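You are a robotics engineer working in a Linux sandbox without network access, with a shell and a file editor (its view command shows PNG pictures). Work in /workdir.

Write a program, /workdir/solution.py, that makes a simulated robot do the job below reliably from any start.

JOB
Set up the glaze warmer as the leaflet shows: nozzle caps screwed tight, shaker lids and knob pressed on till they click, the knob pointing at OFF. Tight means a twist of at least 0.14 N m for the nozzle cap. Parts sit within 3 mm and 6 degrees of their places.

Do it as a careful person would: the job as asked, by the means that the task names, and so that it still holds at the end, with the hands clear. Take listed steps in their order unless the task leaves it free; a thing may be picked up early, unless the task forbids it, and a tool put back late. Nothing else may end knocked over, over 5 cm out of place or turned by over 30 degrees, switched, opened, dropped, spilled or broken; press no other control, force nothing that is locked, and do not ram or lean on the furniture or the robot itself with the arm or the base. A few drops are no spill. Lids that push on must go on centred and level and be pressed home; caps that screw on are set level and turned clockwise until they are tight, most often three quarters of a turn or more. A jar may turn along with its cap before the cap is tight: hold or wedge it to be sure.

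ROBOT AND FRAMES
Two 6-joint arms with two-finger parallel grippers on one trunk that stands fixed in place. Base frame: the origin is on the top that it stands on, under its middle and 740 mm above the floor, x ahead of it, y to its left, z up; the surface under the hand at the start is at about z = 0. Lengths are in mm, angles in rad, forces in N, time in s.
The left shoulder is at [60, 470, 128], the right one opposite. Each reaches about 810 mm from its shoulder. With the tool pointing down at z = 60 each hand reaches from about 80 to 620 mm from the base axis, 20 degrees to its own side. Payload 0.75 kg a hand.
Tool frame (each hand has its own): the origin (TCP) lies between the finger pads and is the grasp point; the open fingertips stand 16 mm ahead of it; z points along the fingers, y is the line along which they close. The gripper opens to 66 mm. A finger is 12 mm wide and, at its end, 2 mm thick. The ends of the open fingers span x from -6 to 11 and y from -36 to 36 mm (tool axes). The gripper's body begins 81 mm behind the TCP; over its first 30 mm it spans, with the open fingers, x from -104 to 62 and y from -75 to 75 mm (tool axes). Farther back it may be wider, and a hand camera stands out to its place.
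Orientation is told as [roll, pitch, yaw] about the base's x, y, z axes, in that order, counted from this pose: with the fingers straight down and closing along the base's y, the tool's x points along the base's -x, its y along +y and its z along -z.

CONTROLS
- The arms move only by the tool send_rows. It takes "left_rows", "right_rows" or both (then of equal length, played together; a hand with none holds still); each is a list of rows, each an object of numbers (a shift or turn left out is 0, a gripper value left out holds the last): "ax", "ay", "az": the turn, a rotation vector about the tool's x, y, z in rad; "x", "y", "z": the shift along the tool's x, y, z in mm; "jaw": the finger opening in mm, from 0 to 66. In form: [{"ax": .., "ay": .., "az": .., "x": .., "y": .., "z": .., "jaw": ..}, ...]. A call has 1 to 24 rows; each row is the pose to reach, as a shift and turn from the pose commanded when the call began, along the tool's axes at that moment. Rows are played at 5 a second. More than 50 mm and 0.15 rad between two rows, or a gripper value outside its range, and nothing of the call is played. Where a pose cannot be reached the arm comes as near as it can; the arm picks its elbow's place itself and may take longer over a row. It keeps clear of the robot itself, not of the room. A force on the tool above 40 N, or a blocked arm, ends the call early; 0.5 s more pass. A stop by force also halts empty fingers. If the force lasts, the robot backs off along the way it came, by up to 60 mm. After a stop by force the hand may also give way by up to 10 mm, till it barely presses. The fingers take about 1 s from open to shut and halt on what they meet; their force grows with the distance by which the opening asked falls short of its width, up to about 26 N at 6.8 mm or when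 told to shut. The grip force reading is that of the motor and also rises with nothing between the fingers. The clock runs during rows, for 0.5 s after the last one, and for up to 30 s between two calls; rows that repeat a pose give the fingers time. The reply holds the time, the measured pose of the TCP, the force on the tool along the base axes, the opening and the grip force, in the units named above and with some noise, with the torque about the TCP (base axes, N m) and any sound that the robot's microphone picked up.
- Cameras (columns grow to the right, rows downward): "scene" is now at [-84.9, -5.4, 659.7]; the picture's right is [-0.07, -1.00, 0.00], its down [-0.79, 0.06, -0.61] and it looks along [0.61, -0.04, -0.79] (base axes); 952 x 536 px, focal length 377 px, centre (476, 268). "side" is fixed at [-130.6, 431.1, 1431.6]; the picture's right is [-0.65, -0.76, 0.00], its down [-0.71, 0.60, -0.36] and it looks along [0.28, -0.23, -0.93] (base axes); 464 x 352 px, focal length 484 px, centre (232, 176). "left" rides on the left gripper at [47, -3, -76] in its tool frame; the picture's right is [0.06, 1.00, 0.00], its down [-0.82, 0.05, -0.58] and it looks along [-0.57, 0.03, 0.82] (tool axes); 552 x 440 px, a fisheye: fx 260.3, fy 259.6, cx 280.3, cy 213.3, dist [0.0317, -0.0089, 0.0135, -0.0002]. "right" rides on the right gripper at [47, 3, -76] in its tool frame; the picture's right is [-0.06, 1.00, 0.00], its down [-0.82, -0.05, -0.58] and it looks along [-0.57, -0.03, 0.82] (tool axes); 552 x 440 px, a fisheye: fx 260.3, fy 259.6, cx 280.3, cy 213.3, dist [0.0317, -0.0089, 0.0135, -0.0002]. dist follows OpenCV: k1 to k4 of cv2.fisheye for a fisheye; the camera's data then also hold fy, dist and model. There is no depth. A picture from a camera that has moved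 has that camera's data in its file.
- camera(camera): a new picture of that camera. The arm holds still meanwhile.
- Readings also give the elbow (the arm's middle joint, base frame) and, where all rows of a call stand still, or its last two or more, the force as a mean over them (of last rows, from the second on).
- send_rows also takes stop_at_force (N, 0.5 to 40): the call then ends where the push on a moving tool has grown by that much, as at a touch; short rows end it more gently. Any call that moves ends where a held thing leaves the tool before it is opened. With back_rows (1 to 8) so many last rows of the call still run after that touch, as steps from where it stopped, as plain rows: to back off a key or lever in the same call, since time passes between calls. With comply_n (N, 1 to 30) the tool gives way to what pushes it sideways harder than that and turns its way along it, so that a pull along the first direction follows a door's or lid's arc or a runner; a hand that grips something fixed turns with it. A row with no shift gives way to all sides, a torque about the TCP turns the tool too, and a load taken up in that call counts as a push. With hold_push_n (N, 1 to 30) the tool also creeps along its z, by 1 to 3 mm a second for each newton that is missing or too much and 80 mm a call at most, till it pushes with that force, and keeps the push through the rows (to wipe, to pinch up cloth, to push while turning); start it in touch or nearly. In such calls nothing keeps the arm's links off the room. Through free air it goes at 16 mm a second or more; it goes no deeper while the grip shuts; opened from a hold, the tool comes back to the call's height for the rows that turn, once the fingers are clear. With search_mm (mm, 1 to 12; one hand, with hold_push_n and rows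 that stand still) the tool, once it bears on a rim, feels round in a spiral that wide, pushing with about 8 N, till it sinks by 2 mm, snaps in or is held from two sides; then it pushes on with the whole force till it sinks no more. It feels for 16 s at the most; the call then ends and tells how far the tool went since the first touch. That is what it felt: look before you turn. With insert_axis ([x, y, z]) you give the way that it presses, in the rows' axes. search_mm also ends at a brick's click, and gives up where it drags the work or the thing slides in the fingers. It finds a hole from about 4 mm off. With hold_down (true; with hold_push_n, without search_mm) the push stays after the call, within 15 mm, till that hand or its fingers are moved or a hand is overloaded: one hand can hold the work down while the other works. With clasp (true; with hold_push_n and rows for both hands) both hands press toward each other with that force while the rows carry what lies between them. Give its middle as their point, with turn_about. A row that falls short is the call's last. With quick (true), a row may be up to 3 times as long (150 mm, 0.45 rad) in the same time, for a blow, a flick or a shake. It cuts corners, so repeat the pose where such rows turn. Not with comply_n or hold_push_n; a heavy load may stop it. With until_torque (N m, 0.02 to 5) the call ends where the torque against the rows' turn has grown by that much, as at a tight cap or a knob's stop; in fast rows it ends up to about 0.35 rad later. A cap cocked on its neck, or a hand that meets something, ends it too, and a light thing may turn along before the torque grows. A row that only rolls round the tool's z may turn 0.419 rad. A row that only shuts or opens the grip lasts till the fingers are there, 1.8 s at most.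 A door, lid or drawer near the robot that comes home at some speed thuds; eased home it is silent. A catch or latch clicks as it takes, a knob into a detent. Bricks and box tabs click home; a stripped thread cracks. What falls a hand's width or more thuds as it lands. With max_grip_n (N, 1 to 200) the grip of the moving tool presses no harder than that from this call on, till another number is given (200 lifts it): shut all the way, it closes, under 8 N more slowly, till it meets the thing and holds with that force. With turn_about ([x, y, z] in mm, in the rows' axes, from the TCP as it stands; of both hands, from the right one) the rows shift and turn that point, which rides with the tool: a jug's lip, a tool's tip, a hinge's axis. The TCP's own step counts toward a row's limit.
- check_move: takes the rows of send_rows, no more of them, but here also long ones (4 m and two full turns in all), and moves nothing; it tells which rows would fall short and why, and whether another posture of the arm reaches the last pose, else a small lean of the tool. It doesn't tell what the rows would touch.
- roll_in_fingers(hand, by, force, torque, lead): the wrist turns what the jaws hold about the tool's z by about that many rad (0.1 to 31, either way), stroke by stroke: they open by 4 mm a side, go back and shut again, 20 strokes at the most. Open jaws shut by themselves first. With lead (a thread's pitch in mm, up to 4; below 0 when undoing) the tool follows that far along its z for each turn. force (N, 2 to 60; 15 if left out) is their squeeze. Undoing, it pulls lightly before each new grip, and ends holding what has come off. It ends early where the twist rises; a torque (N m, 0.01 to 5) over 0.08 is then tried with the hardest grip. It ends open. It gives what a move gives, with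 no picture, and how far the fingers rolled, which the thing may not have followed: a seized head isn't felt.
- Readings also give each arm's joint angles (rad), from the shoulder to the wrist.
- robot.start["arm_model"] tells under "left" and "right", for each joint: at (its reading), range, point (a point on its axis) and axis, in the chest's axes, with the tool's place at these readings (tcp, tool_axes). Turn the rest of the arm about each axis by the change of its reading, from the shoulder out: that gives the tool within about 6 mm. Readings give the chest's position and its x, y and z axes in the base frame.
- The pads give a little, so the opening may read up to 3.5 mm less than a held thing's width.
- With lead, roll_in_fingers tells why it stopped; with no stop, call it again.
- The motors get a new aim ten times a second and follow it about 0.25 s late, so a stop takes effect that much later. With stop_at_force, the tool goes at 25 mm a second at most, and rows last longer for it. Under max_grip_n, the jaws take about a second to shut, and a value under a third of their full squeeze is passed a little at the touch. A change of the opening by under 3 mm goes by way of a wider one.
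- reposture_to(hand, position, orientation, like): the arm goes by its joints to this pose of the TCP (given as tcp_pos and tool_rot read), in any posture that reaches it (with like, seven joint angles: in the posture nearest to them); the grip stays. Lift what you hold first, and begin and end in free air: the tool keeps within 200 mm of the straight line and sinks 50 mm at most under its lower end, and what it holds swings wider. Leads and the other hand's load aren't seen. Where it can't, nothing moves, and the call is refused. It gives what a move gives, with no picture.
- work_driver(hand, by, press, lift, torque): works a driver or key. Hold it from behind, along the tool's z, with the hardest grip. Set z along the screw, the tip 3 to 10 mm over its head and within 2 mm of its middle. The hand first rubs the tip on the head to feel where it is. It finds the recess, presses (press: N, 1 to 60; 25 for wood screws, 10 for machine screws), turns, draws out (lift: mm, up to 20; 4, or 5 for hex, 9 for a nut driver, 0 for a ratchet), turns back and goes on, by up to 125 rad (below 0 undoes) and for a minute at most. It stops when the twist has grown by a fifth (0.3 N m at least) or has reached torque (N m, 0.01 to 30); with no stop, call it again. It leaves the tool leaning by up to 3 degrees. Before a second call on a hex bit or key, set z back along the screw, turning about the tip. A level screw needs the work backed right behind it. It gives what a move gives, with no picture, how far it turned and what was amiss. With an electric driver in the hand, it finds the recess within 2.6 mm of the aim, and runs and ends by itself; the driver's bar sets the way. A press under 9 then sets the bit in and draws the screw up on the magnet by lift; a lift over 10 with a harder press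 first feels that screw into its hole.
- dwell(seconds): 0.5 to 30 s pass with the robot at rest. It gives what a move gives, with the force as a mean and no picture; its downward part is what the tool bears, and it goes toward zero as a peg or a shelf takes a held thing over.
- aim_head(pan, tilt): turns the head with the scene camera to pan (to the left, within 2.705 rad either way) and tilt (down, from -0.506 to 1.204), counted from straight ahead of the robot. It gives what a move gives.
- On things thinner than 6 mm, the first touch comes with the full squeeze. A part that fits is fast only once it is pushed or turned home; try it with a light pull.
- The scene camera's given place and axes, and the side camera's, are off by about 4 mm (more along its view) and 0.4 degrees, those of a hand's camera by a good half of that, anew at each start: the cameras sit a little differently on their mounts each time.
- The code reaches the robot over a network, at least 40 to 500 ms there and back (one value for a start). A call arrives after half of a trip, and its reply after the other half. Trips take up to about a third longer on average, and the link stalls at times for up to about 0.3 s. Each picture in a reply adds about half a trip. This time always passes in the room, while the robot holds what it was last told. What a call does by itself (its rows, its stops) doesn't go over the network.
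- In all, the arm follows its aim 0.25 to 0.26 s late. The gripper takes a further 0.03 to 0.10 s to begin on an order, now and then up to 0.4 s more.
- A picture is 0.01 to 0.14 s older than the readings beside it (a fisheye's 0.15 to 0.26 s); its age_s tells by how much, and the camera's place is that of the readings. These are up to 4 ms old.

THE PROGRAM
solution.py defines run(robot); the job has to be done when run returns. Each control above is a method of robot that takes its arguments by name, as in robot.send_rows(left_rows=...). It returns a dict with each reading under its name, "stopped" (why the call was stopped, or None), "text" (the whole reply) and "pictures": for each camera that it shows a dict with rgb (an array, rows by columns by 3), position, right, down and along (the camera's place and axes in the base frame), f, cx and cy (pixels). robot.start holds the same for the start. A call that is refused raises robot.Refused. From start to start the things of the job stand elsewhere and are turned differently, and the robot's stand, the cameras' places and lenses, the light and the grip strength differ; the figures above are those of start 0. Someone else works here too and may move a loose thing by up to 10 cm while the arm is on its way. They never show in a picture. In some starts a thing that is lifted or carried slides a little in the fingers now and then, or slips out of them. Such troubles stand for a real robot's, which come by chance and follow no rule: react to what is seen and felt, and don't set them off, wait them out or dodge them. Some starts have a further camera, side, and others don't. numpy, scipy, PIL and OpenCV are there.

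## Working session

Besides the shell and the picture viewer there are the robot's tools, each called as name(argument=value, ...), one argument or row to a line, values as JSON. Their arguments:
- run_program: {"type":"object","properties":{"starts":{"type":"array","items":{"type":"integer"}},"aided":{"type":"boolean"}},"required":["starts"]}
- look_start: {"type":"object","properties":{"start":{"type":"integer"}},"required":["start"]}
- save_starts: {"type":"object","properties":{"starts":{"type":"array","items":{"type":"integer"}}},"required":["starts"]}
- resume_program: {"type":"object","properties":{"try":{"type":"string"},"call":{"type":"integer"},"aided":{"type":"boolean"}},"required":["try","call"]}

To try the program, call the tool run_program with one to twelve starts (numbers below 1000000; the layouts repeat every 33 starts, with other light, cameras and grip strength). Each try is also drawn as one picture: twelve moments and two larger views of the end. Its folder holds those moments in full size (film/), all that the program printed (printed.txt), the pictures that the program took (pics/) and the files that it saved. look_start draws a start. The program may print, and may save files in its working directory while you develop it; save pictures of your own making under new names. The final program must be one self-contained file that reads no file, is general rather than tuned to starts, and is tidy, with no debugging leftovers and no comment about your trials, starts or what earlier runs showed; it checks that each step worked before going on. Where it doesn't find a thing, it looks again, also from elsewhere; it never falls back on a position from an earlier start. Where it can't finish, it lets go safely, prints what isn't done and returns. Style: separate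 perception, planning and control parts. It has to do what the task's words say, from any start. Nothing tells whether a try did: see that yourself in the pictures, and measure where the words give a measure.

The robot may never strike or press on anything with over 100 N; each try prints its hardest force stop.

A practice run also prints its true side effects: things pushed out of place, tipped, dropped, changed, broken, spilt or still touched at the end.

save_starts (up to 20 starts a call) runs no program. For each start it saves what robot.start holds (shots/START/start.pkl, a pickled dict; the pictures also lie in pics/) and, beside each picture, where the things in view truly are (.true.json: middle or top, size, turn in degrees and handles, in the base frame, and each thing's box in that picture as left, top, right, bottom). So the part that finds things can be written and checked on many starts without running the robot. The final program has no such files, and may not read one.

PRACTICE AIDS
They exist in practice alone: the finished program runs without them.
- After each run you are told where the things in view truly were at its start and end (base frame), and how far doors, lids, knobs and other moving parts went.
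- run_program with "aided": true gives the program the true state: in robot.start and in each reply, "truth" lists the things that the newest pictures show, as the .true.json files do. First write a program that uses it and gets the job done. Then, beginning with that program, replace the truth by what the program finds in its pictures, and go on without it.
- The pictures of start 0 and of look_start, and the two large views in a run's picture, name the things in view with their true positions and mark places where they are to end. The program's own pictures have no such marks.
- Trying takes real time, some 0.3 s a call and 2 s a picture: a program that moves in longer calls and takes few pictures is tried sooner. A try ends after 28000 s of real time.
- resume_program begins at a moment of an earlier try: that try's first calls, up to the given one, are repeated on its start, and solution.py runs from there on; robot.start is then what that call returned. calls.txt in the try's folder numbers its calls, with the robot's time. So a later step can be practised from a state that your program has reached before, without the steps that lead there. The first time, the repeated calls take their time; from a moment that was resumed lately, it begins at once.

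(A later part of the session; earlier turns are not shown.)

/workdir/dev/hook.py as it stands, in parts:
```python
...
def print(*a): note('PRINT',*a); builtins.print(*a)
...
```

```bash
cd /workdir && sed -n 290,510p src/i_job.py
```

```text
# ======================================================================================

class Job:
    """Works through the leaflet's steps."""
    TRIES, KNOCKS = 9, 8

    def __init__(self, robot):
        self.world = World(robot.start)
        self.drives = Drives(robot, self.world)
        self.eyes = Eyes(self.drives.call, self.world)
        self.workers = {hand: Worker(arm, self.eyes) for hand, arm in self.drives.arms.items()}
        self.seats = seats_of(self.world)

    def overview(self):
        for worker in self.workers.values():
            worker.park()
        for pan, tilt in ((0.0, 1.02), (0.25, 0.9), (-0.25, 0.9)):
            self.drives.call("aim_head", pan=pan, tilt=tilt)
            picture = self.eyes.overview()
            if picture:
                return picture
        raise Setback("the warmer isn't to be seen")

    def survey(self, scatter=0):
        """Looks over the whole table with all cameras for the parts that are missing or doubtful."""
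        pictures = [self.overview()]
        for hand, worker in self.workers.items():
            side = [1, -hand.chain.sense, 1]
            by_warmer = np.multiply([(-60, 140, 0), (140, 170, 0), (170, 400, 0)], side)
            targets = np.r_[carry(self.world.warmer.pose, by_warmer), np.multiply([(210, 380, 0)], side)]
            pictures += worker.views(targets + scatter * RANDOM.normal(size=targets.shape) * [1, 1, 0], 330)
        for part in self.world.standing():
            part.known = part.seated or not part.support < 0.68
        self.eyes.search(pictures, self.world.parts)
        #D for p in self.world.parts: note('found', p.kind.name, p.known, p.centre, '%.0f %.2f' % (tilt_of(p.pose)/DEG, p.support))

    def find(self, kind):
        """A loose part of this kind.  If none is known, it is sought where it was last seen, then everywhere."""
        parts = [part for part in self.world.parts
                 if part.kind is kind and all(seat.part is not part for seat in self.seats)]
        if not any(part.known for part in parts):
            self.world.astray.add(kind)
            place, pictures = parts[0].centre * [1, 1, 0], [self.overview()]
            for hand, worker in self.workers.items():
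                if 150 < length(place - hand.chain.shoulder) < 620 and place[0] > 50:
                    pictures += worker.views([place], 280)
            self.eyes.search(pictures, parts, place, 250)
        if not any(part.known for part in parts):
            self.survey(scatter=40)
        part = max(parts, key=lambda part: (self.world.holder(part) is not None, part.known, part.centre[1]))
        if not part.known:
            raise Setback(f"the {kind.name} isn't to be seen")
        return part

    def inspect(self, seat):
        """Looks whether a part that was last seen at a seat sits in it."""
        middle = carry(seat.pose, seat.kind.centre)
        for part, (hand, worker) in itertools.product(self.world.parts, self.workers.items()):
            near = length((part.centre - middle)[:2]) < 25
            if part.kind is seat.kind and near and not (seat.part or self.world.holder(part)):
                joints = viewpoint(self.world, hand, middle, 170 + seat.kind.radius / 2)
                if joints is not None:
                    self.workers[self.world.other(hand)].park()
                    worker.travel(joints, FULL_GAP)
                    self.confirm(hand, seat, part)

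    def confirm(self, hand, seat, part):
        """Gives the seat its part if the hand's camera sees it there.  A tight cap sits as well as its
        bottle does, and a missing one may ride on a bottle that leans and has to be put right first."""
        part.pose, part.known, part.seated = in_place = seat.home, True, True
        tight = seat.kind is CAP and seat.fast
        seat.part = part if tight or self.eyes.confirm(hand, part) else None
        #D note('SEATED' if seat.part else 'NOT SEATED', seat.label)
        doubtful = tight or seat.kind is CAP and seat.part is None
        if doubtful and not (seat.host.seated and self.eyes.confirm(hand, seat.host)):
            seat.part, (part.pose, part.known, part.seated) = None, in_place
            raise Setback(f"the {seat.host.kind.name} doesn't stand upright in its well")

    def fetch(self, part, seat):
        """Has a part in one hand so that it can go to the seat, after what stop-overs that takes."""
        goal = seat.stop()
        for _ in range(5):
            planner, held = Planner(self.world, part, whim=max(seat.tries - 2, 0)), self.world.holder(part)
            transfer = planner.onward(goal) if held else planner.transfer(goal)
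            if transfer is None:
                break
            #D note('PLAN', part.kind.name, transfer.hand.name, 'final' if transfer.stop is goal else transfer.stop.pose[:3, 3], 'cost %.1f' % transfer.cost, 'lean %.0f %.0f' % (180-tilt_of(part.pose @ transfer.grip.pose)/DEG, 180-tilt_of(transfer.release)/DEG), part.centre)
            self.workers[self.world.other(transfer.hand)].park()
            if not held:
                self.workers[transfer.hand].take(part, transfer.grip)
            if transfer.stop is goal:
                return transfer
            self.workers[transfer.hand].set_down(transfer)
            if not part.known:
                raise Setback(f"the {part.kind.name} isn't where it was set down")
        part.known = self.world.holder(part) is not None
        raise Setback(f"there is no way to bring the {part.kind.name}")

    def fill(self, seat):
        transfer = self.fetch(self.find(seat.kind), seat)
        worker = self.workers[transfer.hand]
        self.drives.clicked, seat.fast, seat.turned = False, False, 0.0
        try:
            worker.mount(seat, transfer)
        except Setback:
            #D note('PRINT in mount', traceback.format_exc().splitlines()[-1][:130])
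            if not worker.has_lodged(seat):
                raise
        self.leave(worker, seat)

    def tighten(self, seat):
        hand, grip = screwing_grip(self.world, seat.part)
        if hand is None:
            raise Setback(f"no hand can turn the {seat.label}")
        #D note('PLAN', seat.label, hand.name, 'final', 'cost 0', 'lean %.0f' % (180-tilt_of(grip.pose)/DEG))
        worker = self.workers[hand]
        self.workers[self.world.other(hand)].park()
        worker.take(seat.part, grip, worker.CAP_SQUEEZE)
        try:
            worker.screw(seat, grip)
            seat.fast = True
        finally:
            if hand.load:
                self.leave(worker, seat)

    def leave(self, worker, seat):
        """Lets go of a part in its seat and checks that it sits there."""
        hand, part = worker.hand, worker.hand.load
        if seat.kind is CAP:
            seat.sunk = np.clip(-seat.foot_heights(hand.tool @ hand.hold).mean(), 0, 6)
        part.pose = seat.home
        # The fingertips have to stay on the knob's skirt: if they slid past its rim, they might pull it off.
        self.persist(functools.partial(worker.let_go, part, hand.gap, 26 if seat.kind is KNOB else FULL_GAP), 3)
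        seat.fast |= seat.kind in PRESSED and self.drives.clicked
        self.confirm(hand, seat, part)
        if seat.part is None:
            raise Setback(f"the {seat.label} doesn't sit in its place")

    def complete(self, seat):
        """Takes a seat from whatever state it is in to done."""
        if self.world.warmer.support < 0.3:
            self.survey()
        self.put_down_loads(keep=seat.kind if seat.tries % 4 else None)
        self.inspect(seat)
        if seat.part and seat.kind in PRESSED and not seat.fast:
            seat.part.seated, seat.part = False, None
        if seat.part is None:
            self.fill(seat)
        if seat.kind is CAP and not seat.fast:
            self.tighten(seat)

    def put_down_loads(self, keep=None):
        """Sets down what the hands hold, but for a part of the kind `keep` that is well seen."""
        for hand, worker in self.workers.items():
            if hand.load and (hand.load.kind is not keep or hand.load.support < 0.3):
                transfer = Planner(self.world, hand.load).onward()
                if transfer is None:
                    raise Setback(f"there is no place for the {hand.load.kind.name}")
                self.workers[self.world.other(hand)].park()
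                worker.set_down(transfer)

    def take_stock(self):
        """After a setback: what has left the fingers is missing, what is still in them is looked at anew,
        and what has left its seat is loose."""
        for hand in self.workers:
            part = hand.load
            if part and hand.gap < EMPTY_GAP:
                part.pose, part.known, hand.load = hand.tool @ hand.hold, False, None
            elif part:
                self.eyes.look(hand)
        for seat in self.seats:
            if seat.part and not seat.part.seated:
                seat.part = None

    def persist(self, step, tries=1):
        """Takes a step, again after each setback, and tells whether it got through.  A fit or a plan that
        has nothing to go on counts as a setback too."""
        for _ in range(tries):
            try:
                step()
                return True
            except (Setback, ValueError) as setback:
                print(f"Setback: {setback}.")
                self.take_stock()
        return False

    def next_seat(self):
        """The first seat in the leaflet's order that is still to be done and can be, or None."""
        return next((seat for seat in self.seats if not seat.done and seat.tries < self.TRIES
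                     #D and wanted(seat)
                     and (seat.host is self.world.warmer or seat.host.seated)), None)

    def work(self):
        while (seat := self.next_seat()) and self.drives.knocks < self.KNOCKS:
            seat.tries += 1
            self.persist(functools.partial(self.complete, seat))

    def review(self):
        """Looks once more at each of the topmost parts, now that the work round it is done."""
        for seat in reversed(self.seats[:-1]):
            topmost = all(other.host is not seat.part for other in self.seats)
            if seat.done and topmost and self.drives.knocks < self.KNOCKS:
                seat.part, seat.tries = None, 0
                self.work()

    def run(self):
        for worker in self.workers.values():
            self.persist(worker.unfold, 2)
        if self.persist(self.survey, 2):
            self.work()
            self.review()
        self.persist(self.put_down_loads, 3)
        for worker in self.workers.values():
            self.persist(worker.park, 3)
        undone = [seat.label for seat in self.seats if not seat.done]
        print("Not done: " + ", ".join(undone) if undone else "The glaze warmer is set up.")


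def run(robot):
    Job(robot).run()
```

```bash
cd /workdir && head -5 runs/019_start1017/calls.txt | cut -c1-300; awk '{print}' runs/019_start1017/calls.txt | sed -n 135,260p | cut -c1-220
```

```text
1 0.9 s reposture_to
2 5.1 s send_rows
3 6.1 s reposture_to
4 10.0 s send_rows
5 11.3 s aim_head
135 310.6 s send_rows
136 314.2 s send_rows
137 314.6 s camera
138 316.7 s send_rows
139 329.1 s reposture_to
140 333.2 s send_rows
141 337.2 s send_rows
142 337.4 s camera
143 339.6 s send_rows
144 351.3 s reposture_to
145 353.4 s send_rows
146 353.6 s camera
147 355.8 s send_rows
148 369.0 s reposture_to
149 373.6 s send_rows
150 378.1 s send_rows
151 378.5 s camera
152 380.6 s send_rows
153 392.2 s reposture_to
154 396.2 s send_rows
155 400.2 s send_rows
156 400.5 s camera
157 402.6 s send_rows
158 414.7 s reposture_to
159 419.3 s send_rows
160 423.9 s send_rows
161 424.2 s camera
162 426.6 s send_rows
163 433.1 s reposture_to
164 435.7 s send_rows
165 436.0 s camera
166 438.1 s send_rows
167 450.1 s reposture_to
168 454.3 s send_rows
169 458.5 s send_rows
170 458.8 s camera
171 460.9 s send_rows
172 467.0 s reposture_to
173 471.6 s send_rows
174 475.9 s send_rows
175 476.3 s camera
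176 478.4 s send_rows
177 485.6 s reposture_to
178 489.6 s send_rows
179 493.6 s send_rows
180 493.9 s camera
181 496.5 s send_rows
182 496.7 s camera
183 499.4 s send_rows
184 505.6 s send_rows
185 505.9 s camera
186 508.3 s send_rows
187 508.6 s camera
188 510.7 s send_rows
189 512.3 s send_rows
190 513.9 s send_rows
191 515.5 s send_rows
192 517.1 s send_rows
193 518.8 s send_rows
194 520.4 s send_rows
195 520.7 s camera
196 522.8 s send_rows
197 524.2 s send_rows
198 525.9 s send_rows
199 526.1 s camera
200 529.3 s send_rows
201 531.2 s send_rows
202 531.5 s camera
203 536.9 s send_rows
204 538.2 s reposture_to
205 542.0 s send_rows
206 542.3 s camera
207 544.8 s send_rows
208 545.0 s camera
209 547.2 s send_rows
210 549.0 s send_rows
211 554.6 s send_rows
212 554.9 s camera
213 557.5 s send_rows
214 557.8 s camera
215 560.4 s send_rows
216 562.2 s send_rows
217 563.8 s send_rows
218 565.5 s send_rows
219 567.1 s send_rows
220 567.4 s camera
221 569.4 s send_rows
222 571.2 s send_rows
223 571.5 s camera
224 577.5 s send_rows
225 581.9 s send_rows
226 582.2 s camera
227 584.7 s send_rows
228 585.0 s camera
229 587.9 s send_rows
230 588.2 s camera
231 591.0 s send_rows
232 593.3 s send_rows
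233 595.5 s send_rows
234 597.7 s send_rows
235 599.7 s send_rows
236 600.0 s camera
237 602.8 s send_rows
238 605.0 s send_rows
239 607.2 s send_rows
240 609.4 s send_rows
241 611.5 s send_rows
242 611.8 s camera
243 614.8 s send_rows
244 617.0 s send_rows
245 619.1 s send_rows
246 621.4 s send_rows
247 623.4 s send_rows
248 623.7 s camera
249 626.5 s send_rows
250 628.8 s send_rows
251 631.0 s send_rows
252 632.8 s send_rows
253 633.1 s camera
254 635.9 s send_rows
255 641.1 s send_rows
256 646.3 s send_rows
257 646.6 s camera
258 649.0 s send_rows
259 650.8 s send_rows
260 651.1 s camera
```

```bash
cd /workdir; cat dev/hook.py; echo ------; cat dev/exp.py; echo -----; ls dev exp; grep -n "FOOT_BALLS\|FINGER_BALLS\|BODY_BALLS\|ROBOT_POSTS\|^MAST" -A2 src/b_models.py src/a_geometry.py src/d_world.py
```

```text
# ---------------- development hook
import pickle,time,traceback,builtins,os
cv2.setNumThreads(1)
np.set_printoptions(precision=1,suppress=True,linewidth=250,floatmode='fixed')
UN=np.r_[DEG,DEG,DEG,1,1,1]
class DEV: log=[]; snaps=[]; clock=0; t0=time.time(); out=None; truth={}; start=None; n=0; npic=0; wait=0; job=None
def note(*a):
    if DEV.out: builtins.print(f'{DEV.n} {DEV.clock:.0f}',*a,file=DEV.out,flush=True)
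def print(*a): note('PRINT',*a); builtins.print(*a)
class Proxy:
    def __init__(s,r): s.r=r; s.start=r.start; s.Refused=r.Refused
    def __getattr__(s,n):
        def f(**k):
            t=time.time(); r=getattr(s.r,n)(**k); DEV.wait+=time.time()-t; DEV.n+=1; DEV.clock=r.get('clock',DEV.clock); DEV.npic+=bool(r['pictures'])
            DEV.log.append((n,k,{**r,'pictures':{c:{a:b for a,b in d.items() if a!='rgb'} for c,d in r['pictures'].items()}})); DEV.last=r
            extra=[l for l in r['text'].split('\n') if l and not l.startswith(('clock','left_','right_','chest','head pan','taken','left joints allow','right joints allow','stops so far','hardest press','stopped in'))]
            if extra: note('TEXT',n,' | '.join(extra))
            return r
        return f
def true_of(part):
    W=DEV.job.world; c=[t for t in DEV.last.get('truth',[]) if t['name'].split()[-1]==part.kind.name.split()[-1]]
    if not c or DEV.origin is None: return ''
    me=carry(inverse(W.warmer.pose),part.centre); t=min(c,key=lambda t:length(me+DEV.origin-t['centre']))
    return f"{part.kind.name} true {np.subtract(t['centre'],DEV.origin)} tilt {t['tilt']} yaw {t['yaw']} est-true {me+DEV.origin-t['centre']} tilt {tilt_of(part.pose)/DEG:.1f}"
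_look=Eyes.look
def look(s,hand,focus=(),**k):
    p=_look(s,hand,focus,**k); W=s.world
    if hand.load: hand.load.pose=hand.tool@hand.hold
    for x in ([hand.load] if hand.load else focus): note('   pic',DEV.npic,true_of(x))
    DEV.snaps.append(dict(n=DEV.n,npic=DEV.npic,cam=hand.name,pose=p.pose,doubt=p.doubt,joints=hand.joints,gap=hand.gap,hold=hand.hold,seized=hand.seized,mount=hand.mount,warmer=W.warmer.pose,leaflet=W.leaflet.pose,load=W.parts.index(hand.load) if hand.load else None,focus=[W.parts.index(x) for x in focus],parts=[(x.pose,x.known,x.seated,x.doubt) for x in W.parts]))
    return p
Eyes.look=look
def run(robot):
    DEV.out=open('notes.txt','w'); DEV.start=STARTS.get(tuple(robot.start['left_tcp_pos']))
    pl=[t['centre'] for t in robot.start.get('truth',[]) if t['name']=='well plate']; DEV.origin=np.array([pl[0][0]-45,pl[0][1]-285,0]) if pl else None
    DEV.log.append(('start',{},{**robot.start,'pictures':{c:{a:b for a,b in d.items() if a!='rgb'} for c,d in robot.start['pictures'].items()}}))
    try: DEV.job=Job(Proxy(robot)); DEV.job.run()
    except Exception: print(traceback.format_exc()[-900:])
    finally:
        pickle.dump((DEV.log,DEV.snaps),open('log.pkl','wb')); print(f'real {time.time()-DEV.t0:.0f} waiting {DEV.wait:.0f} calls {DEV.n} pics {DEV.npic} clock {DEV.clock}')
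------
def wanted(seat): return True
-----
dev:
ba1.py
ba2.py
ba3.pkl
ba3.py
ba4.pkl
ba4.py
boxcam.py
cachew.py
capholds.py
capyaw.py
colours.py
confirms.py
det.py
drift.py
drops.py
ed.py
exp.py
exp005.py
fing.py
gmm.py
hold.py
hook.py
hosts.py
joints.py
lib.py
lint.py
make.py
mock.py
mont.py
noway.py
pecks.py
plans.py
pshapes.py
starts.txt
state.py
stray.py
supports.py
surv.py
t.py
truth.py
turns.py
view.py
why.py
worlds
zoom.py

exp:
base0.py
body.py
foot.py
foot2.py
foot3.py
foot4.py
foot5.py
foot6.py
foot7.py
foot8.py
kin0.py
src/b_models.py:202:ROBOT_POSTS = [(60, 470, 110, 22), (60, -470, 110, 22), (60, 470, 75, 160), (60, -470, 75, 160),
src/b_models.py-203-               (-80, 470, 95, 75), (-80, -470, 95, 75), (0, 0, 52, 45), (-10, 0, 28, 140), (-40, 0, 30, 280)]
src/b_models.py:204:MAST = (-45, 0, 45, 720)
src/b_models.py-205-# Balls (x, y, z and radius, each also mirrored in y) by which the robot keeps a gripper off its own arm's
src/b_models.py-206-# foot: on a finger, with y counted from its pad, on the gripper's body, and round the waist's axis.
src/b_models.py:207:FINGER_BALLS = np.array([(3, 1, 1, 9), (-21, 20, -36, 3), (19, 19, -43, 6), (1, 2, -31, 17)])
src/b_models.py:208:BODY_BALLS = np.array([(-2, 51, -88, 27), (-49, 14, -101, 20), (50, 0, -80, 12)])
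src/b_models.py:209:FOOT_BALLS = np.array([(-12, 60, 64, 54), (63, 29, 61, 51), (48, 46, 59, 53), (-33, 46, 56, 64)])
src/b_models.py-210-
src/b_models.py-211-
--
src/d_world.py:162:                           for x, y, radius, top in ROBOT_POSTS], np.eye(4))
src/d_world.py-163-
src/d_world.py-164-    def other(self, hand):
```

```bash
cd /workdir && cat > solution.py <<'EOF'
def run(robot):
    print(robot.start["text"])
    print({k: v for k, v in robot.start.items() if k.startswith("left_")})
EOF
```

```text
(no output)
```

resume_program(
  try="019_start1017",
  call=138,
)

```text
start 1017: the program ran to its end; ended at 317 s after 0 calls; force stops 0; side effects: none; picture: runs/020_start1017/film.png
truly, at the start (base frame, mm): water insert middle [425.0, 315.0, 55.0], turned -90.0 degrees; well plate middle [320.0, 315.0, 31.0], turned -90.0 degrees; chocolate glaze bottle middle [196.0, 211.0, 71.0], turned 113.0 degrees; strawberry glaze bottle middle [73.0, 329.0, 21.0], turned -169.0 degrees; pandan glaze bottle middle [185.0, 276.0, 71.0], turned -12.0 degrees; red sugar shaker middle [217.0, -175.0, 42.0], turned -90.0 degrees; yellow sugar shaker middle [203.0, -273.0, 42.0], turned 89.0 degrees; blue sugar shaker middle [228.0, -328.0, 42.0], turned 1.0 degrees; dial thermometer middle [143.0, -231.0, 10.0], turned -32.0 degrees; nozzle cap middle [380.0, -200.0, 33.0], turned 26.0 degrees; nozzle cap middle [375.0, -253.0, 33.0], turned -90.0 degrees; nozzle cap middle [409.0, -439.0, 11.0], turned -176.0 degrees; shaker lid middle [297.0, -175.0, 20.0], turned -90.0 degrees; shaker lid middle [297.0, -253.0, 20.0], turned -90.0 degrees; shaker lid middle [326.0, -412.0, 8.0], turned -88.0 degrees; heat knob middle [453.0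, -142.0, 23.0], turned -23.0 degrees
truly, at the end (base frame, mm): water insert middle [317.0, 31.0, 77.0], turned -90.0 degrees; well plate middle [317.0, 32.0, 97.0], turned -89.0 degrees; chocolate glaze bottle middle [317.0, 106.0, 97.0], turned 90.0 degrees; strawberry glaze bottle middle [73.0, 329.0, 21.0], turned -169.0 degrees; pandan glaze bottle middle [185.0, 276.0, 71.0], turned -12.0 degrees; red sugar shaker middle [217.0, -175.0, 42.0], turned -90.0 degrees; yellow sugar shaker middle [203.0, -273.0, 42.0], turned 89.0 degrees; blue sugar shaker middle [228.0, -328.0, 42.0], turned 1.0 degrees; dial thermometer middle [319.0, -57.0, 87.0], turned 135.0 degrees; nozzle cap middle [380.0, -200.0, 33.0], turned 26.0 degrees; nozzle cap middle [375.0, -253.0, 33.0], turned -90.0 degrees; nozzle cap middle [409.0, -439.0, 11.0], turned -176.0 degrees; shaker lid middle [297.0, -175.0, 20.0], turned -90.0 degrees; shaker lid middle [297.0, -253.0, 20.0], turned -90.0 degrees; shaker lid middle [326.0, -412.0, 8.0], turned -88.0 degrees; heat knob middle [453.0, -142.0, 23.0], turned -23.0 degrees
clock: 316.7
left_tcp_pos: [102.9, 333.9, 34.9]
left_tool_rot: [0.428, -0.496, 0.213]
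left_force: [-1.8, -2.8, 6.6]
left_torque: [0.27, 0.01, 0.12]
left_finger_gap: 58.6
left_gripper_force: 0.0
left_joint angles: [1.672, -0.033, 0.0, 2.503, -0.302, 1.267, 2.173]
left_elbow: [53.8, 422.5, 430.6]
left hand out of reach, approached as far as the arm can: row 5 (row 5: the arm would meet the robot's body; short by 5.0 mm and 0.0 rad)
right_tcp_pos: [303.3, -469.9, 375.4]
right_tool_rot: [0.005, -0.314, -0.004]
right_force: [1.0, -0.7, 1.0]
right_torque: [-0.01, -0.03, 0.01]
right_finger_gap: 53.1
right_gripper_force: 0.1
right_joint angles: [-0.005, -0.468, 0.0, 1.543, 0.005, 1.754, -0.002]
right_elbow: [-24.7, -471.3, 424.7]
left joints allow a turn about the tool's z of: [0.0, -0.175]
chest position: [0.2, 0.0, 128.1]
chest axes: [[1.0, 0.0, 0.0], [0.0, 1.0, 0.0], [0.0, 0.0, 1.0]]
head pan, tilt: [0.0, 1.018]
{'left_tcp_pos': [102.9, 333.9, 34.9], 'left_tool_rot': [0.428, -0.496, 0.213], 'left_force': [-1.8, -2.8, 6.6], 'left_torque': [0.27, 0.01, 0.12], 'left_finger_gap': 58.6, 'left_gripper_force': 0.0, 'left_joint angles': [1.672, -0.033, 0.0, 2.503, -0.302, 1.267, 2.173], 'left_elbow': [53.8, 422.5, 430.6]}
```

```bash
cd /workdir && cp /tmp/final_018.py solution.py && cat dev/lib.py dev/plans.py dev/why.py && ls dev/worlds | head -40 && cat exp/foot8.py && cat src/d_world.py
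```

```text
import pickle,time,glob,sys
sys.path.insert(0,'/workdir/dev')
from mont import mont
for _f in sorted(glob.glob('/workdir/src/*.py')): exec(compile(open(_f).read(),_f,'exec'))
np.set_printoptions(precision=2,suppress=True,linewidth=200)
def tool_pose(r,h):
    a=r[h+'_tool_rot']; return pose(turn(Z*a[2])@turn(Y*a[1])@turn(X*a[0])@DOWN,r[h+'_tcp_pos'])
def draw(pic,bodies,s=2,col=(255,0,255)):
    im=cv2.resize(pic.rgb[...,::-1],None,fx=s,fy=s,interpolation=cv2.INTER_CUBIC)
    for b in bodies:
        c=Contour(pic,b,bodies,2000)
        if len(c):
            for u in c.trace()[0]: cv2.circle(im,tuple(np.rint((u+.5)*s*16-8).astype(int)),8,col,-1,cv2.LINE_AA,4)
    cs,_=cv2.findContours(cv2.resize(pic.valid.astype('u1'),im.shape[1::-1],interpolation=0),cv2.RETR_LIST,cv2.CHAIN_APPROX_NONE); cv2.drawContours(im,cs,-1,(255,128,0),1)
    return im
NAMES={'water insert':INSERT,'well plate':PLATE,'dial thermometer':THERMOMETER,'nozzle cap':CAP,'shaker lid':LID,'heat knob':KNOB,**{k.name.replace(' ',' glaze '):k for k in BOTTLES},**{k.name.replace(' ',' sugar '):k for k in SHAKERS}}
def versus(part,truth):
    c=[t for t in truth if NAMES.get(t['name']) is part.kind]
    if not c: return None
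    t=min(c,key=lambda t:length(part.centre-t['centre']))
    yaw=wrapped(heading(part.pose[:3,0])/DEG-t['yaw']+90*(part.kind is KNOB),360/part.kind.folds) if part.kind.folds<9 and t['tilt']<20 else 0
    return np.r_[part.centre-t['centre'],tilt_of(part.pose)/DEG-t['tilt'],yaw],t
"""first transfer for each seat in each cached world: python3 dev/plans.py layouts.."""
import sys; ks=sys.argv[1:]; sys.argv=sys.argv[:1]
exec(open('/workdir/dev/mock.py').read())
for k in ks:
    cache=pickle.load(open(f'/workdir/dev/worlds/{k}.pkl','rb')); R=Mock(pickle.load(open(f'/workdir/shots/{k}/start.pkl','rb'))); J=Job(R); W=J.world
    for h in W.hands: h.joints=PARKED
    J.eyes.overview(); J.eyes.search()
    for s in J.seats:
        p=J.find(s.kind); r=min(length((p.centre-h.chain.shoulder)[:2]) for h in W.hands)
        if length(p.centre)>60:
            t=Planner(W,p).transfer(g:=s.stop())
            if t is None: print(k,s.label,'NONE',p.centre,'r %.0f'%r,flush=True)
            elif r<172 or t.cost>13:
                T=p.pose@t.grip.pose; print(k,s.label,'r %.0f'%r,'cost %.1f'%t.cost,'final' if t.stop is g else 'via','w %.0f foot %.0f'%(t.grip.width,Room(W,t.hand).foot_gap(t.hand.joints_for(T),min(t.grip.width+9,66))),'lean %.0f ytilt %.0f'%(180-tilt_of(T)/DEG,np.arcsin(T[2,1])/DEG),flush=True)
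        p.pose=s.pose; p.seated=True
"""python3 dev/why.py layout seat-index: why a part can't be taken"""
import sys; k,idx=map(int,sys.argv[1:3]); sys.argv=sys.argv[:1]
exec(open('/workdir/dev/mock.py').read())
cache=pickle.load(open(f'/workdir/dev/worlds/{k}.pkl','rb')); R=Mock(pickle.load(open(f'/workdir/shots/{k}/start.pkl','rb'))); J=Job(R)
for w in J.workers.values(): w.unfold()
J.survey()
W=J.world; print(W.warmer.pose[:3,3],W.leaflet.pose[:3,3])
for s in J.seats[:idx]:
    p=J.find(s.kind); p.pose=s.pose; p.seated=True
p=J.find(J.seats[idx].kind); print(p.pose[:3,2]*10,p.centre); P=Planner(W,p)
for room in P.rooms:
    tools=(squared(p)@P.grips).reshape(-1,4,4); ok=(tools[:,2,2]<-.45)&(abs(tools[:,2,1])<.55)&(room.hand.chain.slack(room.hand.joints_for(tools))>-.3); tools=tools[ok]
    if not ok.any(): continue
    q=room.hand.joints_for(tools); w=np.tile(P.widths,len(P.grips))[ok]; g=P.grips.reshape(-1,4,4)[ok]
    fg=np.array([room.gaps(finger_cloud(round(w+9)),t[None])[0] for w,t in zip(w,tools)])
    print(np.c_[q*10,room.body_gap(tools,q),room.gaps(GRIPPER_CLOUD,tools).argmin(1),fg.min(1),fg.argmin(1),np.arccos(-tools[:,2,2])/DEG,tools[:,2,1]*10,g[:,2,3],np.arccos(-g[:,2,2])/DEG].round().astype(int))
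0.pkl
1.pkl
10.pkl
11.pkl
12.pkl
13.pkl
14.pkl
15.pkl
16.pkl
17.pkl
18.pkl
19.pkl
2.pkl
22.pkl
23.pkl
25.pkl
26.pkl
27.pkl
28.pkl
29.pkl
3.pkl
31.pkl
5.pkl
6.pkl
7.pkl
9.pkl
import sys; sys.path.insert(0,'/workdir/exp')
from foot5 import *
rng=np.random.default_rng(int(sys.argv[1]))
def model(p,nf,ng):
    F,G,C=np.split(p.reshape(-1,4),[nf,nf+ng])
    P=F[None,:,:3]+Y*J[:,None,None]/2; P=np.concatenate([P,np.broadcast_to(G[:,:3],(len(J),len(G),3))],1); P=np.concatenate([P,P*[1,-1,1]],1)
    X_=np.einsum('nij,nkj->nki',T[:,:3,:3],P)+T[:,None,:3,3]; R=np.tile(np.r_[F[:,3],G[:,3]],2); X_[...,1]=abs(X_[...,1])
    return (cdist(X_.reshape(-1,3),C[:,:3]).reshape(len(T),-1,len(C))-R[:,None]-C[:,3]).min((1,2))
F=[[3,1,1,9],[-21,20,-36,5],[19,19,-43,6],[1,2,-31,17]]; G=[[-2,51,-88,27],[-49,14,-101,20],[50,0,-80,12]]; C=[[-12,60,64,54],[63,29,61,51],[48,46,59,53],[-33,46,56,64],[40,30,25,55],[-10,45,25,55]]
best=None; t=time.time()
while time.time()-t<70:
    p0=np.ravel(F+G+C).astype(float) if best is None else best.x+rng.normal(size=len(best.x))*5
    r=least_squares(lambda p: np.r_[model(p,4,3),(p-np.ravel(F+G+C))*.05],p0,loss='soft_l1',max_nfev=25)
    if best is None or r.cost<best.cost: best=r
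print(best.cost,best.x.round().astype(int).reshape(-1,4).tolist(),np.percentile(model(best.x.round(),4,3),[1,5,25,50,75,95,99]))


# ======================================================================================
# Perception: what is known of the hands and of the table
# ======================================================================================

class Drift:
    """How far a tool truly lies from where its motors read it, as a twist that varies smoothly with
    the joint angles: a Gaussian process that learns from the hand's pictures."""
    FRAMES = ((1.2 * DEG, 3), (1.8 * DEG, 4), (1.5 * DEG, 2), (1.2 * DEG, 1.5))
    RIPPLES = ((0.9, 0.8 * DEG, 4.0), (0.15, 0.12 * DEG, 0.6))
    WEIGHTS = np.array([0.7, 1, 1, 1, 1, 0.35])
    MEMORY = 70

    def __init__(self, chain):
        self.chain = chain
        self.joints, self.rows, self.values = np.zeros((0, 6)), np.zeros((0, 6, 6)), np.zeros((0, 6))
        self.pulls, self.steady, self.precision = np.zeros((0, 6)), np.zeros(6 * len(self.FRAMES)), np.zeros((0, 0))
        self.latest = np.zeros(6)

    def _basis(self, joints):
        """Twists that are constant in the base, the turret, the wrist and the tool."""
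        tool = self.chain.forward(joints)[..., :3, :3]
        frames = (np.eye(3), about(2, self.chain.sense * joints[..., 0]),
                  tool @ about(2, -self.chain.sense * joints[..., 5]), tool)
        basis = np.zeros(joints.shape + (6 * len(frames),))
        for k, (frame, (turns, shifts)) in enumerate(zip(frames, self.FRAMES)):
            basis[..., :3, 6 * k:6 * k + 3], basis[..., 3:, 6 * k + 3:6 * k + 6] = turns * frame, shifts * frame
        return basis

    def _ripples(self, first, second):
        square = cdist(first * self.WEIGHTS, second * self.WEIGHTS, "sqeuclidean")
        return [(np.exp(-0.5 * square / width ** 2), spread(turns, shifts)) for width, turns, shifts in self.RIPPLES]

    def _covariance(self, first, second):
        steady = self._basis(first).reshape(-1, len(self.steady)) @ self._basis(second).reshape(-1, len(self.steady)).T
        return steady + sum(np.kron(near, size) for near, size in self._ripples(first, second))

    def _noise(self, joints):
        jacobian = 0.0005 * self.chain.jacobian(joints)
        return jacobian @ jacobian.T + spread(0.02 * DEG, 0.1)

    def at(self, joints):
        flat = joints.reshape(-1, 6)
        ripple = sum(near @ self.pulls @ size for near, size in self._ripples(flat, self.joints))
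        nearness = np.exp(-0.5 * cdist(flat, self.joints[-1:], "sqeuclidean") / 0.4 ** 2).sum(1, keepdims=True)
        return (self._basis(flat) @ self.steady + ripple + nearness * self.latest).reshape(joints.shape)

    def doubt(self, joints):
        link = self._covariance(joints[None], self.joints)
        return self._covariance(joints[None], joints[None]) + self._noise(joints) - link @ self.precision @ link.T

    def learn(self, joints, before, after):
        """Takes in what a picture added: `before` and `after` are the twist's mean and covariance."""
        scale = np.r_[[DEG] * 3, 1, 1, 1]
        old, new = (np.linalg.inv(doubt / np.outer(scale, scale)) for _, doubt in (before, after))
        gains, axes = np.linalg.eigh(new - old)
        gains = np.sqrt(np.maximum(gains, 1e-4))
        rows = gains[:, None] * axes.T / scale
        value = rows @ before[0] + np.where(gains > 0.02, axes.T @ new @ ((after[0] - before[0]) / scale) / gains, 0)
        keep = np.flatnonzero((length((self.joints - joints) * self.WEIGHTS) > 0.02)
                              | (length(self.rows[:, :, 3:]).sum(1) > 3 * length(rows[:, 3:]).sum()))
        if len(keep) >= self.MEMORY:
            apart = cdist(self.joints[keep], self.joints[keep]) + 9 * np.tri(len(keep))
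            keep = np.delete(keep, apart[:-8].min(1).argmin())
        self.joints, self.rows, self.values = (np.r_[known[keep], [fresh]] for known, fresh in
                                               ((self.joints, joints), (self.rows, rows), (self.values, value)))
        rows = block_diag(*self.rows)
        prior = self._covariance(self.joints, self.joints) + block_diag(*map(self._noise, self.joints))
        gain = np.linalg.solve(rows @ prior @ rows.T + np.eye(len(rows)), rows).T
        self.precision, self.pulls = gain @ rows, (gain @ self.values.ravel()).reshape(-1, 6)
        self.steady = np.einsum("nij,ni->j", self._basis(self.joints), self.pulls)
        self.latest = self.latest + after[0] - self.at(joints)


def box_points(box, pitch):
    """Points on the surface of a box (x0, x1, y0, y1, z0, z1)."""
    ends = np.reshape(box[:6], (3, 2))
    points = lattice(*(np.linspace(a, b, int(np.ceil((b - a) / pitch)) + 1) for a, b in ends))
    return points[((points == ends[:, 0]) | (points == ends[:, 1])).any(1)]


class Hand:
    """An arm as it is read and as it truly stands, and what it holds.  `hold` is the load's pose in
    the tool's frame as last seen, `seized` the one in which it was gripped or to which it has slid."""
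    LINK_RADII = np.repeat([40, 38, 44], [8, 8, 3])

    def __init__(self, name, start):
        self.name = name
        self.chain = Chain(np.add(start["chest position"], start["arm_model"][name]["point"][1]))
        self.drift = Drift(self.chain)
        self.load, self.hold, self.seized = None, np.eye(4), np.eye(4)
        self.read(start)
        self.mount = self.told_mount = inverse(self.chain.forward(self.joints)) @ camera_pose(start["pictures"][name])

    def read(self, reply):
        """Takes in a reply's readings; the tool's pose sharpens the coarse joint angles."""
        roll, pitch, yaw = reply[f"{self.name}_tool_rot"]
        reading = pose(about(2, yaw) @ about(1, pitch) @ about(0, roll) @ DOWN, reply[f"{self.name}_tcp_pos"])
        joints = np.delete(reply[f"{self.name}_joint angles"], 2)
        weights = np.repeat([1 / 0.0004, 1 / 0.12], 3)
        rows = self.chain.jacobian(joints) * weights[:, None]
        miss = twist_between(self.chain.forward(joints), reading) * weights
        self.joints = joints + np.linalg.solve(rows.T @ rows + np.eye(6) / 0.001 ** 2, rows.T @ miss)
        self.gap = reply[f"{self.name}_finger_gap"]
        self.twist = -reading[:3, 2] @ reply[f"{self.name}_torque"]

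    def take_hold(self, part, seen):
        """Notes that the fingers hold a part at about the pose `seen`; they square it to their pads."""
        holds = [nearest_spin(part.kind, inverse(grip.pose), seen) for grip in part.kind.grips]
        moves = [twist_between(pose(position=PINCH), seen @ inverse(hold) @ pose(position=PINCH)) for hold in holds]
        best = np.argmin(length(moves * np.repeat([60, 1], 3)))
        hold = shifted(turned_about(holds[best], moves[best][1] * Y, PINCH), moves[best][3:] * [1, 0, 1])
        self.load, self.hold, self.seized, part.seated = part, hold, hold.copy(), False

    def tool_at(self, joints):
        return twisted(self.chain.forward(joints), self.drift.at(joints))

    @property
    def tool(self):
        return self.tool_at(self.joints)

    def joints_for(self, tools, rounds=3):
        """The joint readings at which the tool truly has these poses."""
        joints = self.chain.solve(tools)
        for _ in range(rounds):
            joints = self.chain.solve(twisted(tools, -self.drift.at(np.maximum(joints, self.chain.LOW))))
        return joints

    def link_balls(self, joints):
        """Middles of the balls, of LINK_RADII, that enclose the arm up to the gripper's motor."""
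        tool, axes, places = self.chain.links(joints)
        shoulder, elbow, wrist = (places[..., k, None, :] for k in (1, 2, 3))
        upper = elbow - shoulder
        crank = 0.96 * upper - 0.19 * cross(axes[..., 1, None, :], upper)
        shares = np.linspace(0, 1, 8)[:, None]
        return np.concatenate([shoulder + (0.1 + 0.9 * shares) * crank, elbow + shares * (wrist - elbow),
                               wrist + shares[1:4] * 105 * tool[..., None, :3, 2]], axis=-2)


class Thing(Body):
    """One of the things on the table.  It is `known` once it has been seen, until it is missed."""

    def __init__(self, kind, place=None):
        super().__init__(kind.solids, np.eye(4) if place is None else place)
        self.kind, self.known, self.seated, self.support = kind, place is not None, False, np.nan

    @property
    def centre(self):
        return carry(self.pose, self.kind.centre)


class World:
    """The warmer, the things round it and the two hands.  The kinds that are `astray` have been lost before."""

    def __init__(self, start):
        self.hands = [Hand(name, start) for name in ("left", "right")]
        self.warmer, self.leaflet = Thing(WARMER), Thing(LEAFLET)
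        self.parts = [Thing(kind) for kind in (INSERT, PLATE, *BOTTLES, *SHAKERS, KNOB, THERMOMETER, *[CAP, LID] * 3)]
        self.astray = set()
        self.robot = Body([lathe([(radius, 0, UNKNOWN), (radius, top, UNKNOWN), (0, top, UNKNOWN)], (x, y, 0), 3, 500)
                           for x, y, radius, top in ROBOT_POSTS], np.eye(4))

    def other(self, hand):
        return self.hands[1 - self.hands.index(hand)]

    def holder(self, part):
        return next((hand for hand in self.hands if hand.load is part), None)

    def standing(self):
        """The parts whose place is known and that no hand holds."""
        return [part for part in self.parts if part.known and not self.holder(part)]

    def scenery(self):
        return [thing for thing in (self.warmer, self.leaflet) if thing.known] + self.standing() + [self.robot]

    def ground(self, points):
        """The height of whatever would bear a thing at these points."""
        height = np.zeros(points.shape[:-1])
        if self.warmer.known:
            local = carry(inverse(self.warmer.pose), points)
            for box in WARMER.bounds[:GROUND_BOXES]:
                height[footprint_distance(local, box) < 0] = box[5]
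        return height

    def lowered(self, kind, poses):
        """The poses, moved up or down till the thing touches the ground."""
        points = carry(poses, kind.outside)
        return shifted(poses, (self.ground(points) - points[..., 2]).max(-1)[..., None] * Z)

    def rests(self, kind):
        """The ways in which such a thing may lie.  One that has gone astray may have landed on its head."""
        return kind.rests + [DOWN] * (kind.flat_topped and kind in self.astray)

    def confine(self, part):
        """Keeps a seated part upright, and its top within the play of its berth in the warmer."""
        foot, top, play = BERTHS[part.kind]
        berth = carry(self.warmer.pose, np.array(foot))
        offset = np.clip(carry(part.pose, top * Z) - top * Z - berth, np.negative(play), play)
        part.pose = pose(about(2, heading(part.pose[:3, 0])), berth + offset)

    def nearest_rest(self, kind, place):
        """The pose nearest to this one in which the thing lies flat."""
        up = place[2, :3]
        spins = about(2, [-heading(-up)]) if kind.folds == ROUND else kind.spins[:, :3, :3]
        ups = np.array([(rest @ spin)[2] for rest in self.rests(kind) for spin in spins])
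        level = turned_about(place, swing(place[:3, :3] @ ups[(ups @ up).argmax()], Z), carry(place, kind.centre))
        return self.lowered(kind, level)
```

```bash
cd /workdir && sed -n 1,135p src/b_models.py; sed -n 190,215p src/b_models.py
```

```text
DOWN = np.diag([-1.0, 1.0, -1.0])       # the tool's axes with the fingers straight down
PINCH = np.array([3.7, 0.0, 11.0])      # where the fingertips hold a part, in the tool's frame
TOWARD_CAMERA = unit([43, 0, -87])      # from there to the hand's camera
FULL_GAP, EMPTY_GAP = 66.0, 1.5
FISHEYE_CIRCLE = 280                    # the usable radius of a hand's picture, in pixels
GRIPPER_ROW = 405                       # below this row a hand's picture shows only the gripper
EDGE_SLOPE = 0.05                       # the relative change per pixel that makes a fair edge


@dataclass(eq=False)
class Grip:
    """A way to hold a part: the tool's pose in the part's frame, the width held, a penalty, and the breadth
    of the flat `face` under each pad.  Fingers that come at such a face askew need `spare` width."""
    pose: np.ndarray
    width: float
    cost: float = 0.0
    face: float = 0.0
    spare: float = 0.0


def grips(point, width, headings, tilts, cost=0.0):
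    """Grips that pinch a part at `point`, from above and leaning to either side (degrees)."""
    rotations = [turn(Z * angle * DEG) @ turn(Y * tilt * DEG) @ DOWN
                 for angle in headings for tilt in sorted({*tilts, *np.negative(tilts)})]
    return [Grip(pose(rotation, point - rotation @ PINCH), width, cost) for rotation in rotations]


def side_on(choices, penalty, blind=20 * DEG):
    """The grips, with a penalty on those in which the hand's camera sees the part end-on."""
    return [replace(grip, cost=grip.cost + penalty * (grip.pose[2, :3] @ TOWARD_CAMERA > np.cos(blind)))
            for grip in choices]


@dataclass(eq=False)
class Kind:
    """A sort of thing.  Its frame has the origin under its middle and z up as it is mounted."""
    name: str
    solids: list
    colour: int
    bounds: list                    # rounded boxes that enclose it: x0, x1, y0, y1, z0, z1, corner radius
    folds: int = 1                  # how many turns about z leave it as it is; ROUND for all
    rests: tuple = ((0, 0),)        # how it can lie on a level top: tilt and spin in degrees
    grips: list = field(default_factory=list)
    squat: bool = False             # whether it falls back onto its foot when let go at a slant
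    flat_topped: bool = False       # whether it can stand on its head

    def __post_init__(self):
        self.bounds = np.array(self.bounds, float)
        self.rests = [turn(Y * tilt * DEG) @ turn(Z * spin * DEG) for tilt, spin in self.rests]
        self.spins = np.array([pose(turn(Z * 2 * np.pi * k / self.folds)) for k in range(self.folds)])
        corners = np.vstack([solid.corners for solid in self.solids])
        self.centre = (corners.min(0) + corners.max(0)) / 2
        self.radius = length(corners - self.centre).max()
        self.shell = corners[ConvexHull(corners).vertices]
        edges = np.vstack([solid.points for solid in self.solids])
        self.outside = np.r_[farthest_apart(self.shell, 32), farthest_apart(edges, 72)]


def nearest_spin(kind, place, like):
    """Among the poses that leave a thing just as `place` does, the one nearest to `like`."""
    relative = place[:3, :3].T @ like[:3, :3]
    spin = np.arctan2(relative[1, 0] - relative[0, 1], relative[0, 0] + relative[1, 1])
    return place @ pose(about(2, spin if kind.folds == ROUND else spin - wrapped(spin, 2 * np.pi / kind.folds)))


ROUND = 24
LEANS = (0, 15, 30, 45, 60, 75, 90, 110, 130)

INSERT = Kind(
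    "water insert",
    [lathe([(0, 0, PAN), (4, 0, PAN, 107.5, 34), *arc(3, 59.6, 1, 0, 180, PAN, 107.5, 34), (0, 4, PAN, 107.5, 34),
            (0, 4, PAN)], steps=2, pitch=4.1),
     *[lathe([(1.5, 59.6, PAN, 15.9, 0), *arc(0, 84.5, 1.5, 0, 90, PAN, 15.9, 0)], (0, y, 0), 2)
       for y in (-36.2, 36.2)]],
    PAN, [(-111.5, 111.5, -38, 38, 0, 52, 0),
          (-111.5, 111.5, 35.5, 38, 0, 61, 0), (-111.5, 111.5, -38, -35.5, 0, 61, 0),
          (-111.5, -109, -38, 38, 0, 61, 0), (109, 111.5, -38, 38, 0, 61, 0),
          (-17.5, 17.5, 34.5, 38, 0, 86, 0), (-17.5, 17.5, -38, -34.5, 0, 86, 0)], folds=2,
    grips=grips((0, 36.2, 72), 4, (0, 180), (0, 12, 24)))

WELLS = (-74.8, -15, 44.9)
PLATE = Kind(
    "well plate",
    [blocks([(1, -107.4, 107.4, -33.2, 33.2, 0, 3.8), (0, 85.7, 91.7, -3, 3, 0, 3.8)]
            + [(0, x - 21.7, x + 21.7, -21.7, 21.7, 0, 3.8) for x in WELLS]
            + [(1, x - 2.5, x + 2.5, -17.5, 17.5, 0, 22) for x in (-45, 15)], BLACK, 4.1)],
    BLACK, [(-108, 108, -34, 34, 0, 4, 0), (-48, -42, -18, 18, 0, 22, 0), (12, 18, -18, 18, 0, 22, 0)],
    grips=grips((15, 0, 14), 5, (90, 270), (0, 12, 24)) + grips((-45, 0, 14), 5, (90, 270), (0, 12, 24), 2))


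def bottle(name, colour):
    profile = [(0, 0, colour), (9.6, 0, colour, 11.4, 11.4), (9.6, 83.5, WHITE, 11.4, 11.4),
               (9.6, 92, WHITE, 11.4, 11.4), (11, 99, WHITE, 8.2, 8.2), (15, 103, WHITE), (15.8, 106, WHITE),
               (11.9, 106, WHITE), *arc(10.6, 116.7, 1.3, 0, 180, WHITE), (9.3, 114.6, colour), (0, 114.6, colour)]
    choices = side_on(grips((0, 0, 84), 42, (0,), LEANS[:3]) + grips((0, 0, 68), 42, (0,), LEANS[2:]), 2)
    for height, tilts, cost in ((42, LEANS[4:], 0), (25, LEANS[4:], 4), (11, LEANS[6:], 8)):
        choices += grips((0, 0, height), 42, (0,), tilts, cost)
    return Kind(f"{name} bottle", [lathe(profile, steps=5)], colour,
                [(-21, 21, -21, 21, 0, 102, 9), (-13, 13, -13, 13, 0, 118, 13)], folds=4, rests=((0, 0), (90, 0)),
                grips=[replace(grip, face=18) for grip in choices], flat_topped=True)


def shaker(name, colour):
    profile = [(0, 0, colour), (19.95, 0, colour), (19.95, 44.5, WHITE), (19.95, 51.7, WHITE), (17.9, 51.7, WHITE),
               *arc(16.9, 59, 1, 0, 180, WHITE), (15.9, 54, colour), (0, 54, colour)]
    end_to_end = [Grip(turned_about(grip.pose, np.pi / 2 * X, 30 * Z), grip.width, 16, face=36)
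                  for grip in grips(30 * Z, 60, (0, 180), (0,))]
    return Kind(f"{name} shaker", [lathe(profile)], colour, [(-20, 20, -20, 20, 0, 60, 20)], folds=ROUND,
                rests=((0, 0), (90, 0)), grips=side_on(grips((0, 0, 36), 40, (0,), LEANS), 2) + end_to_end,
                flat_topped=True)


BOTTLES = [bottle("chocolate", BROWN), bottle("strawberry", PINK), bottle("pandan", GREEN)]
SHAKERS = [shaker("red", RED), shaker("yellow", YELLOW), shaker("blue", BLUE)]

CAP_GRIP = (0, 0, 10), 32.6
CAP = Kind(
    "nozzle cap",
    [lathe([(r, z, WHITE) for r, z in
            ((0, 14), (13.5, 14), (13.5, 0), (16.2, 0), (15.9, 15.8), (6, 16.1), (2, 42), (0, 42))])],
    WHITE, [(-16.5, 16.5, -16.5, 16.5, 0, 17, 16.5), (-5, 5, -5, 5, 0, 42, 5)], folds=ROUND,
    rests=((0, 0), (90, 0), (117, 0)), grips=grips(*CAP_GRIP, (0,), LEANS + (7,)), squat=True)

LID = Kind(
    "shaker lid",
    [lathe([(r, z, STEEL) for r, z in ((0, 0), (21.5, 0), (21.5, 13.1), (16.5, 16), (0, 16))], steps=8)],
    STEEL, [(-21.5, 21.5, -21.5, 21.5, 0, 16, 21.5)], folds=ROUND,
    grips=grips((0, 0, 8), 43, (0,), LEANS[:4]), squat=True)
# The lid's top has one hole in the middle and two rings of holes round it.
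LID_TOP, HOLE_PITCH = 16.0, 6.0

THERMOMETER = Kind(
    "thermometer",
    [lathe([(r, z, STEEL) for r, z in
FINGER = [np.array([(8.6, 0, 16.5), (-1.2, 0, 16.5), (8.6, 2.2, 16.5), (-1.2, 2.2, 16.5),
                    (-27.5, 7.3, -55), (-21, 23, -55), (19, 23.3, -34), (19, 5, -34)]),
          np.array([(x, y, z) for y in (6, 25.5)
                    for x, z in ((20, -36), (28, -47), (29, -55), (21, -82), (-17, -82), (-17, -55))])]
FINGER_SOLIDS = [hull(points, BLACK, 6) for points in FINGER]
# Pieces of a finger's silhouette in its hand's camera, each with the finger on its right.
FINGER_LINES = np.array([[(14.7, 14.8, -13.4), (9.4, 3.9, 12.6)], [(6.2, 0, 16.6), (1.2, 0, 16.6)],
                         [(-3.3, 0.6, 10.8), (-25, 6.6, -48.2)]])
# Boxes round the rest of the gripper in the tool's frame: rail, camera, bracket and motor.
GRIPPER_BOXES = [(-32, 32, -75, 75, -125, -81), (33, 62, -17, 17, -110, -66), (-104, -30, -30, 30, -150, -88),
                 (-40, 40, -42, 42, -215, -120)]
# Upright cylinders round the arms' feet and the head's mast: x, y, radius and height.
ROBOT_POSTS = [(60, 470, 110, 22), (60, -470, 110, 22), (60, 470, 75, 160), (60, -470, 75, 160),
               (-80, 470, 95, 75), (-80, -470, 95, 75), (0, 0, 52, 45), (-10, 0, 28, 140), (-40, 0, 30, 280)]
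MAST = (-45, 0, 45, 720)
# Balls (x, y, z and radius, each also mirrored in y) by which the robot keeps a gripper off its own arm's
# foot: on a finger, with y counted from its pad, on the gripper's body, and round the waist's axis.
FINGER_BALLS = np.array([(3, 1, 1, 9), (-21, 20, -36, 3), (19, 19, -43, 6), (1, 2, -31, 17)])
BODY_BALLS = np.array([(-2, 51, -88, 27), (-49, 14, -101, 20), (50, 0, -80, 12)])
FOOT_BALLS = np.array([(-12, 60, 64, 54), (63, 29, 61, 51), (48, 46, 59, 53), (-33, 46, 56, 64)])


class Chain:
    """The kinematics of one arm: waist, shoulder, elbow, forearm roll, wrist pitch and wrist roll."""
    UPPER, CRANK, FORE, HAND = 305.85, 0.19595, 300.0, 199.74
    LOW = np.array([-2.9, -1.7, 0.45, -2.6, 0.25, -2.94])
```

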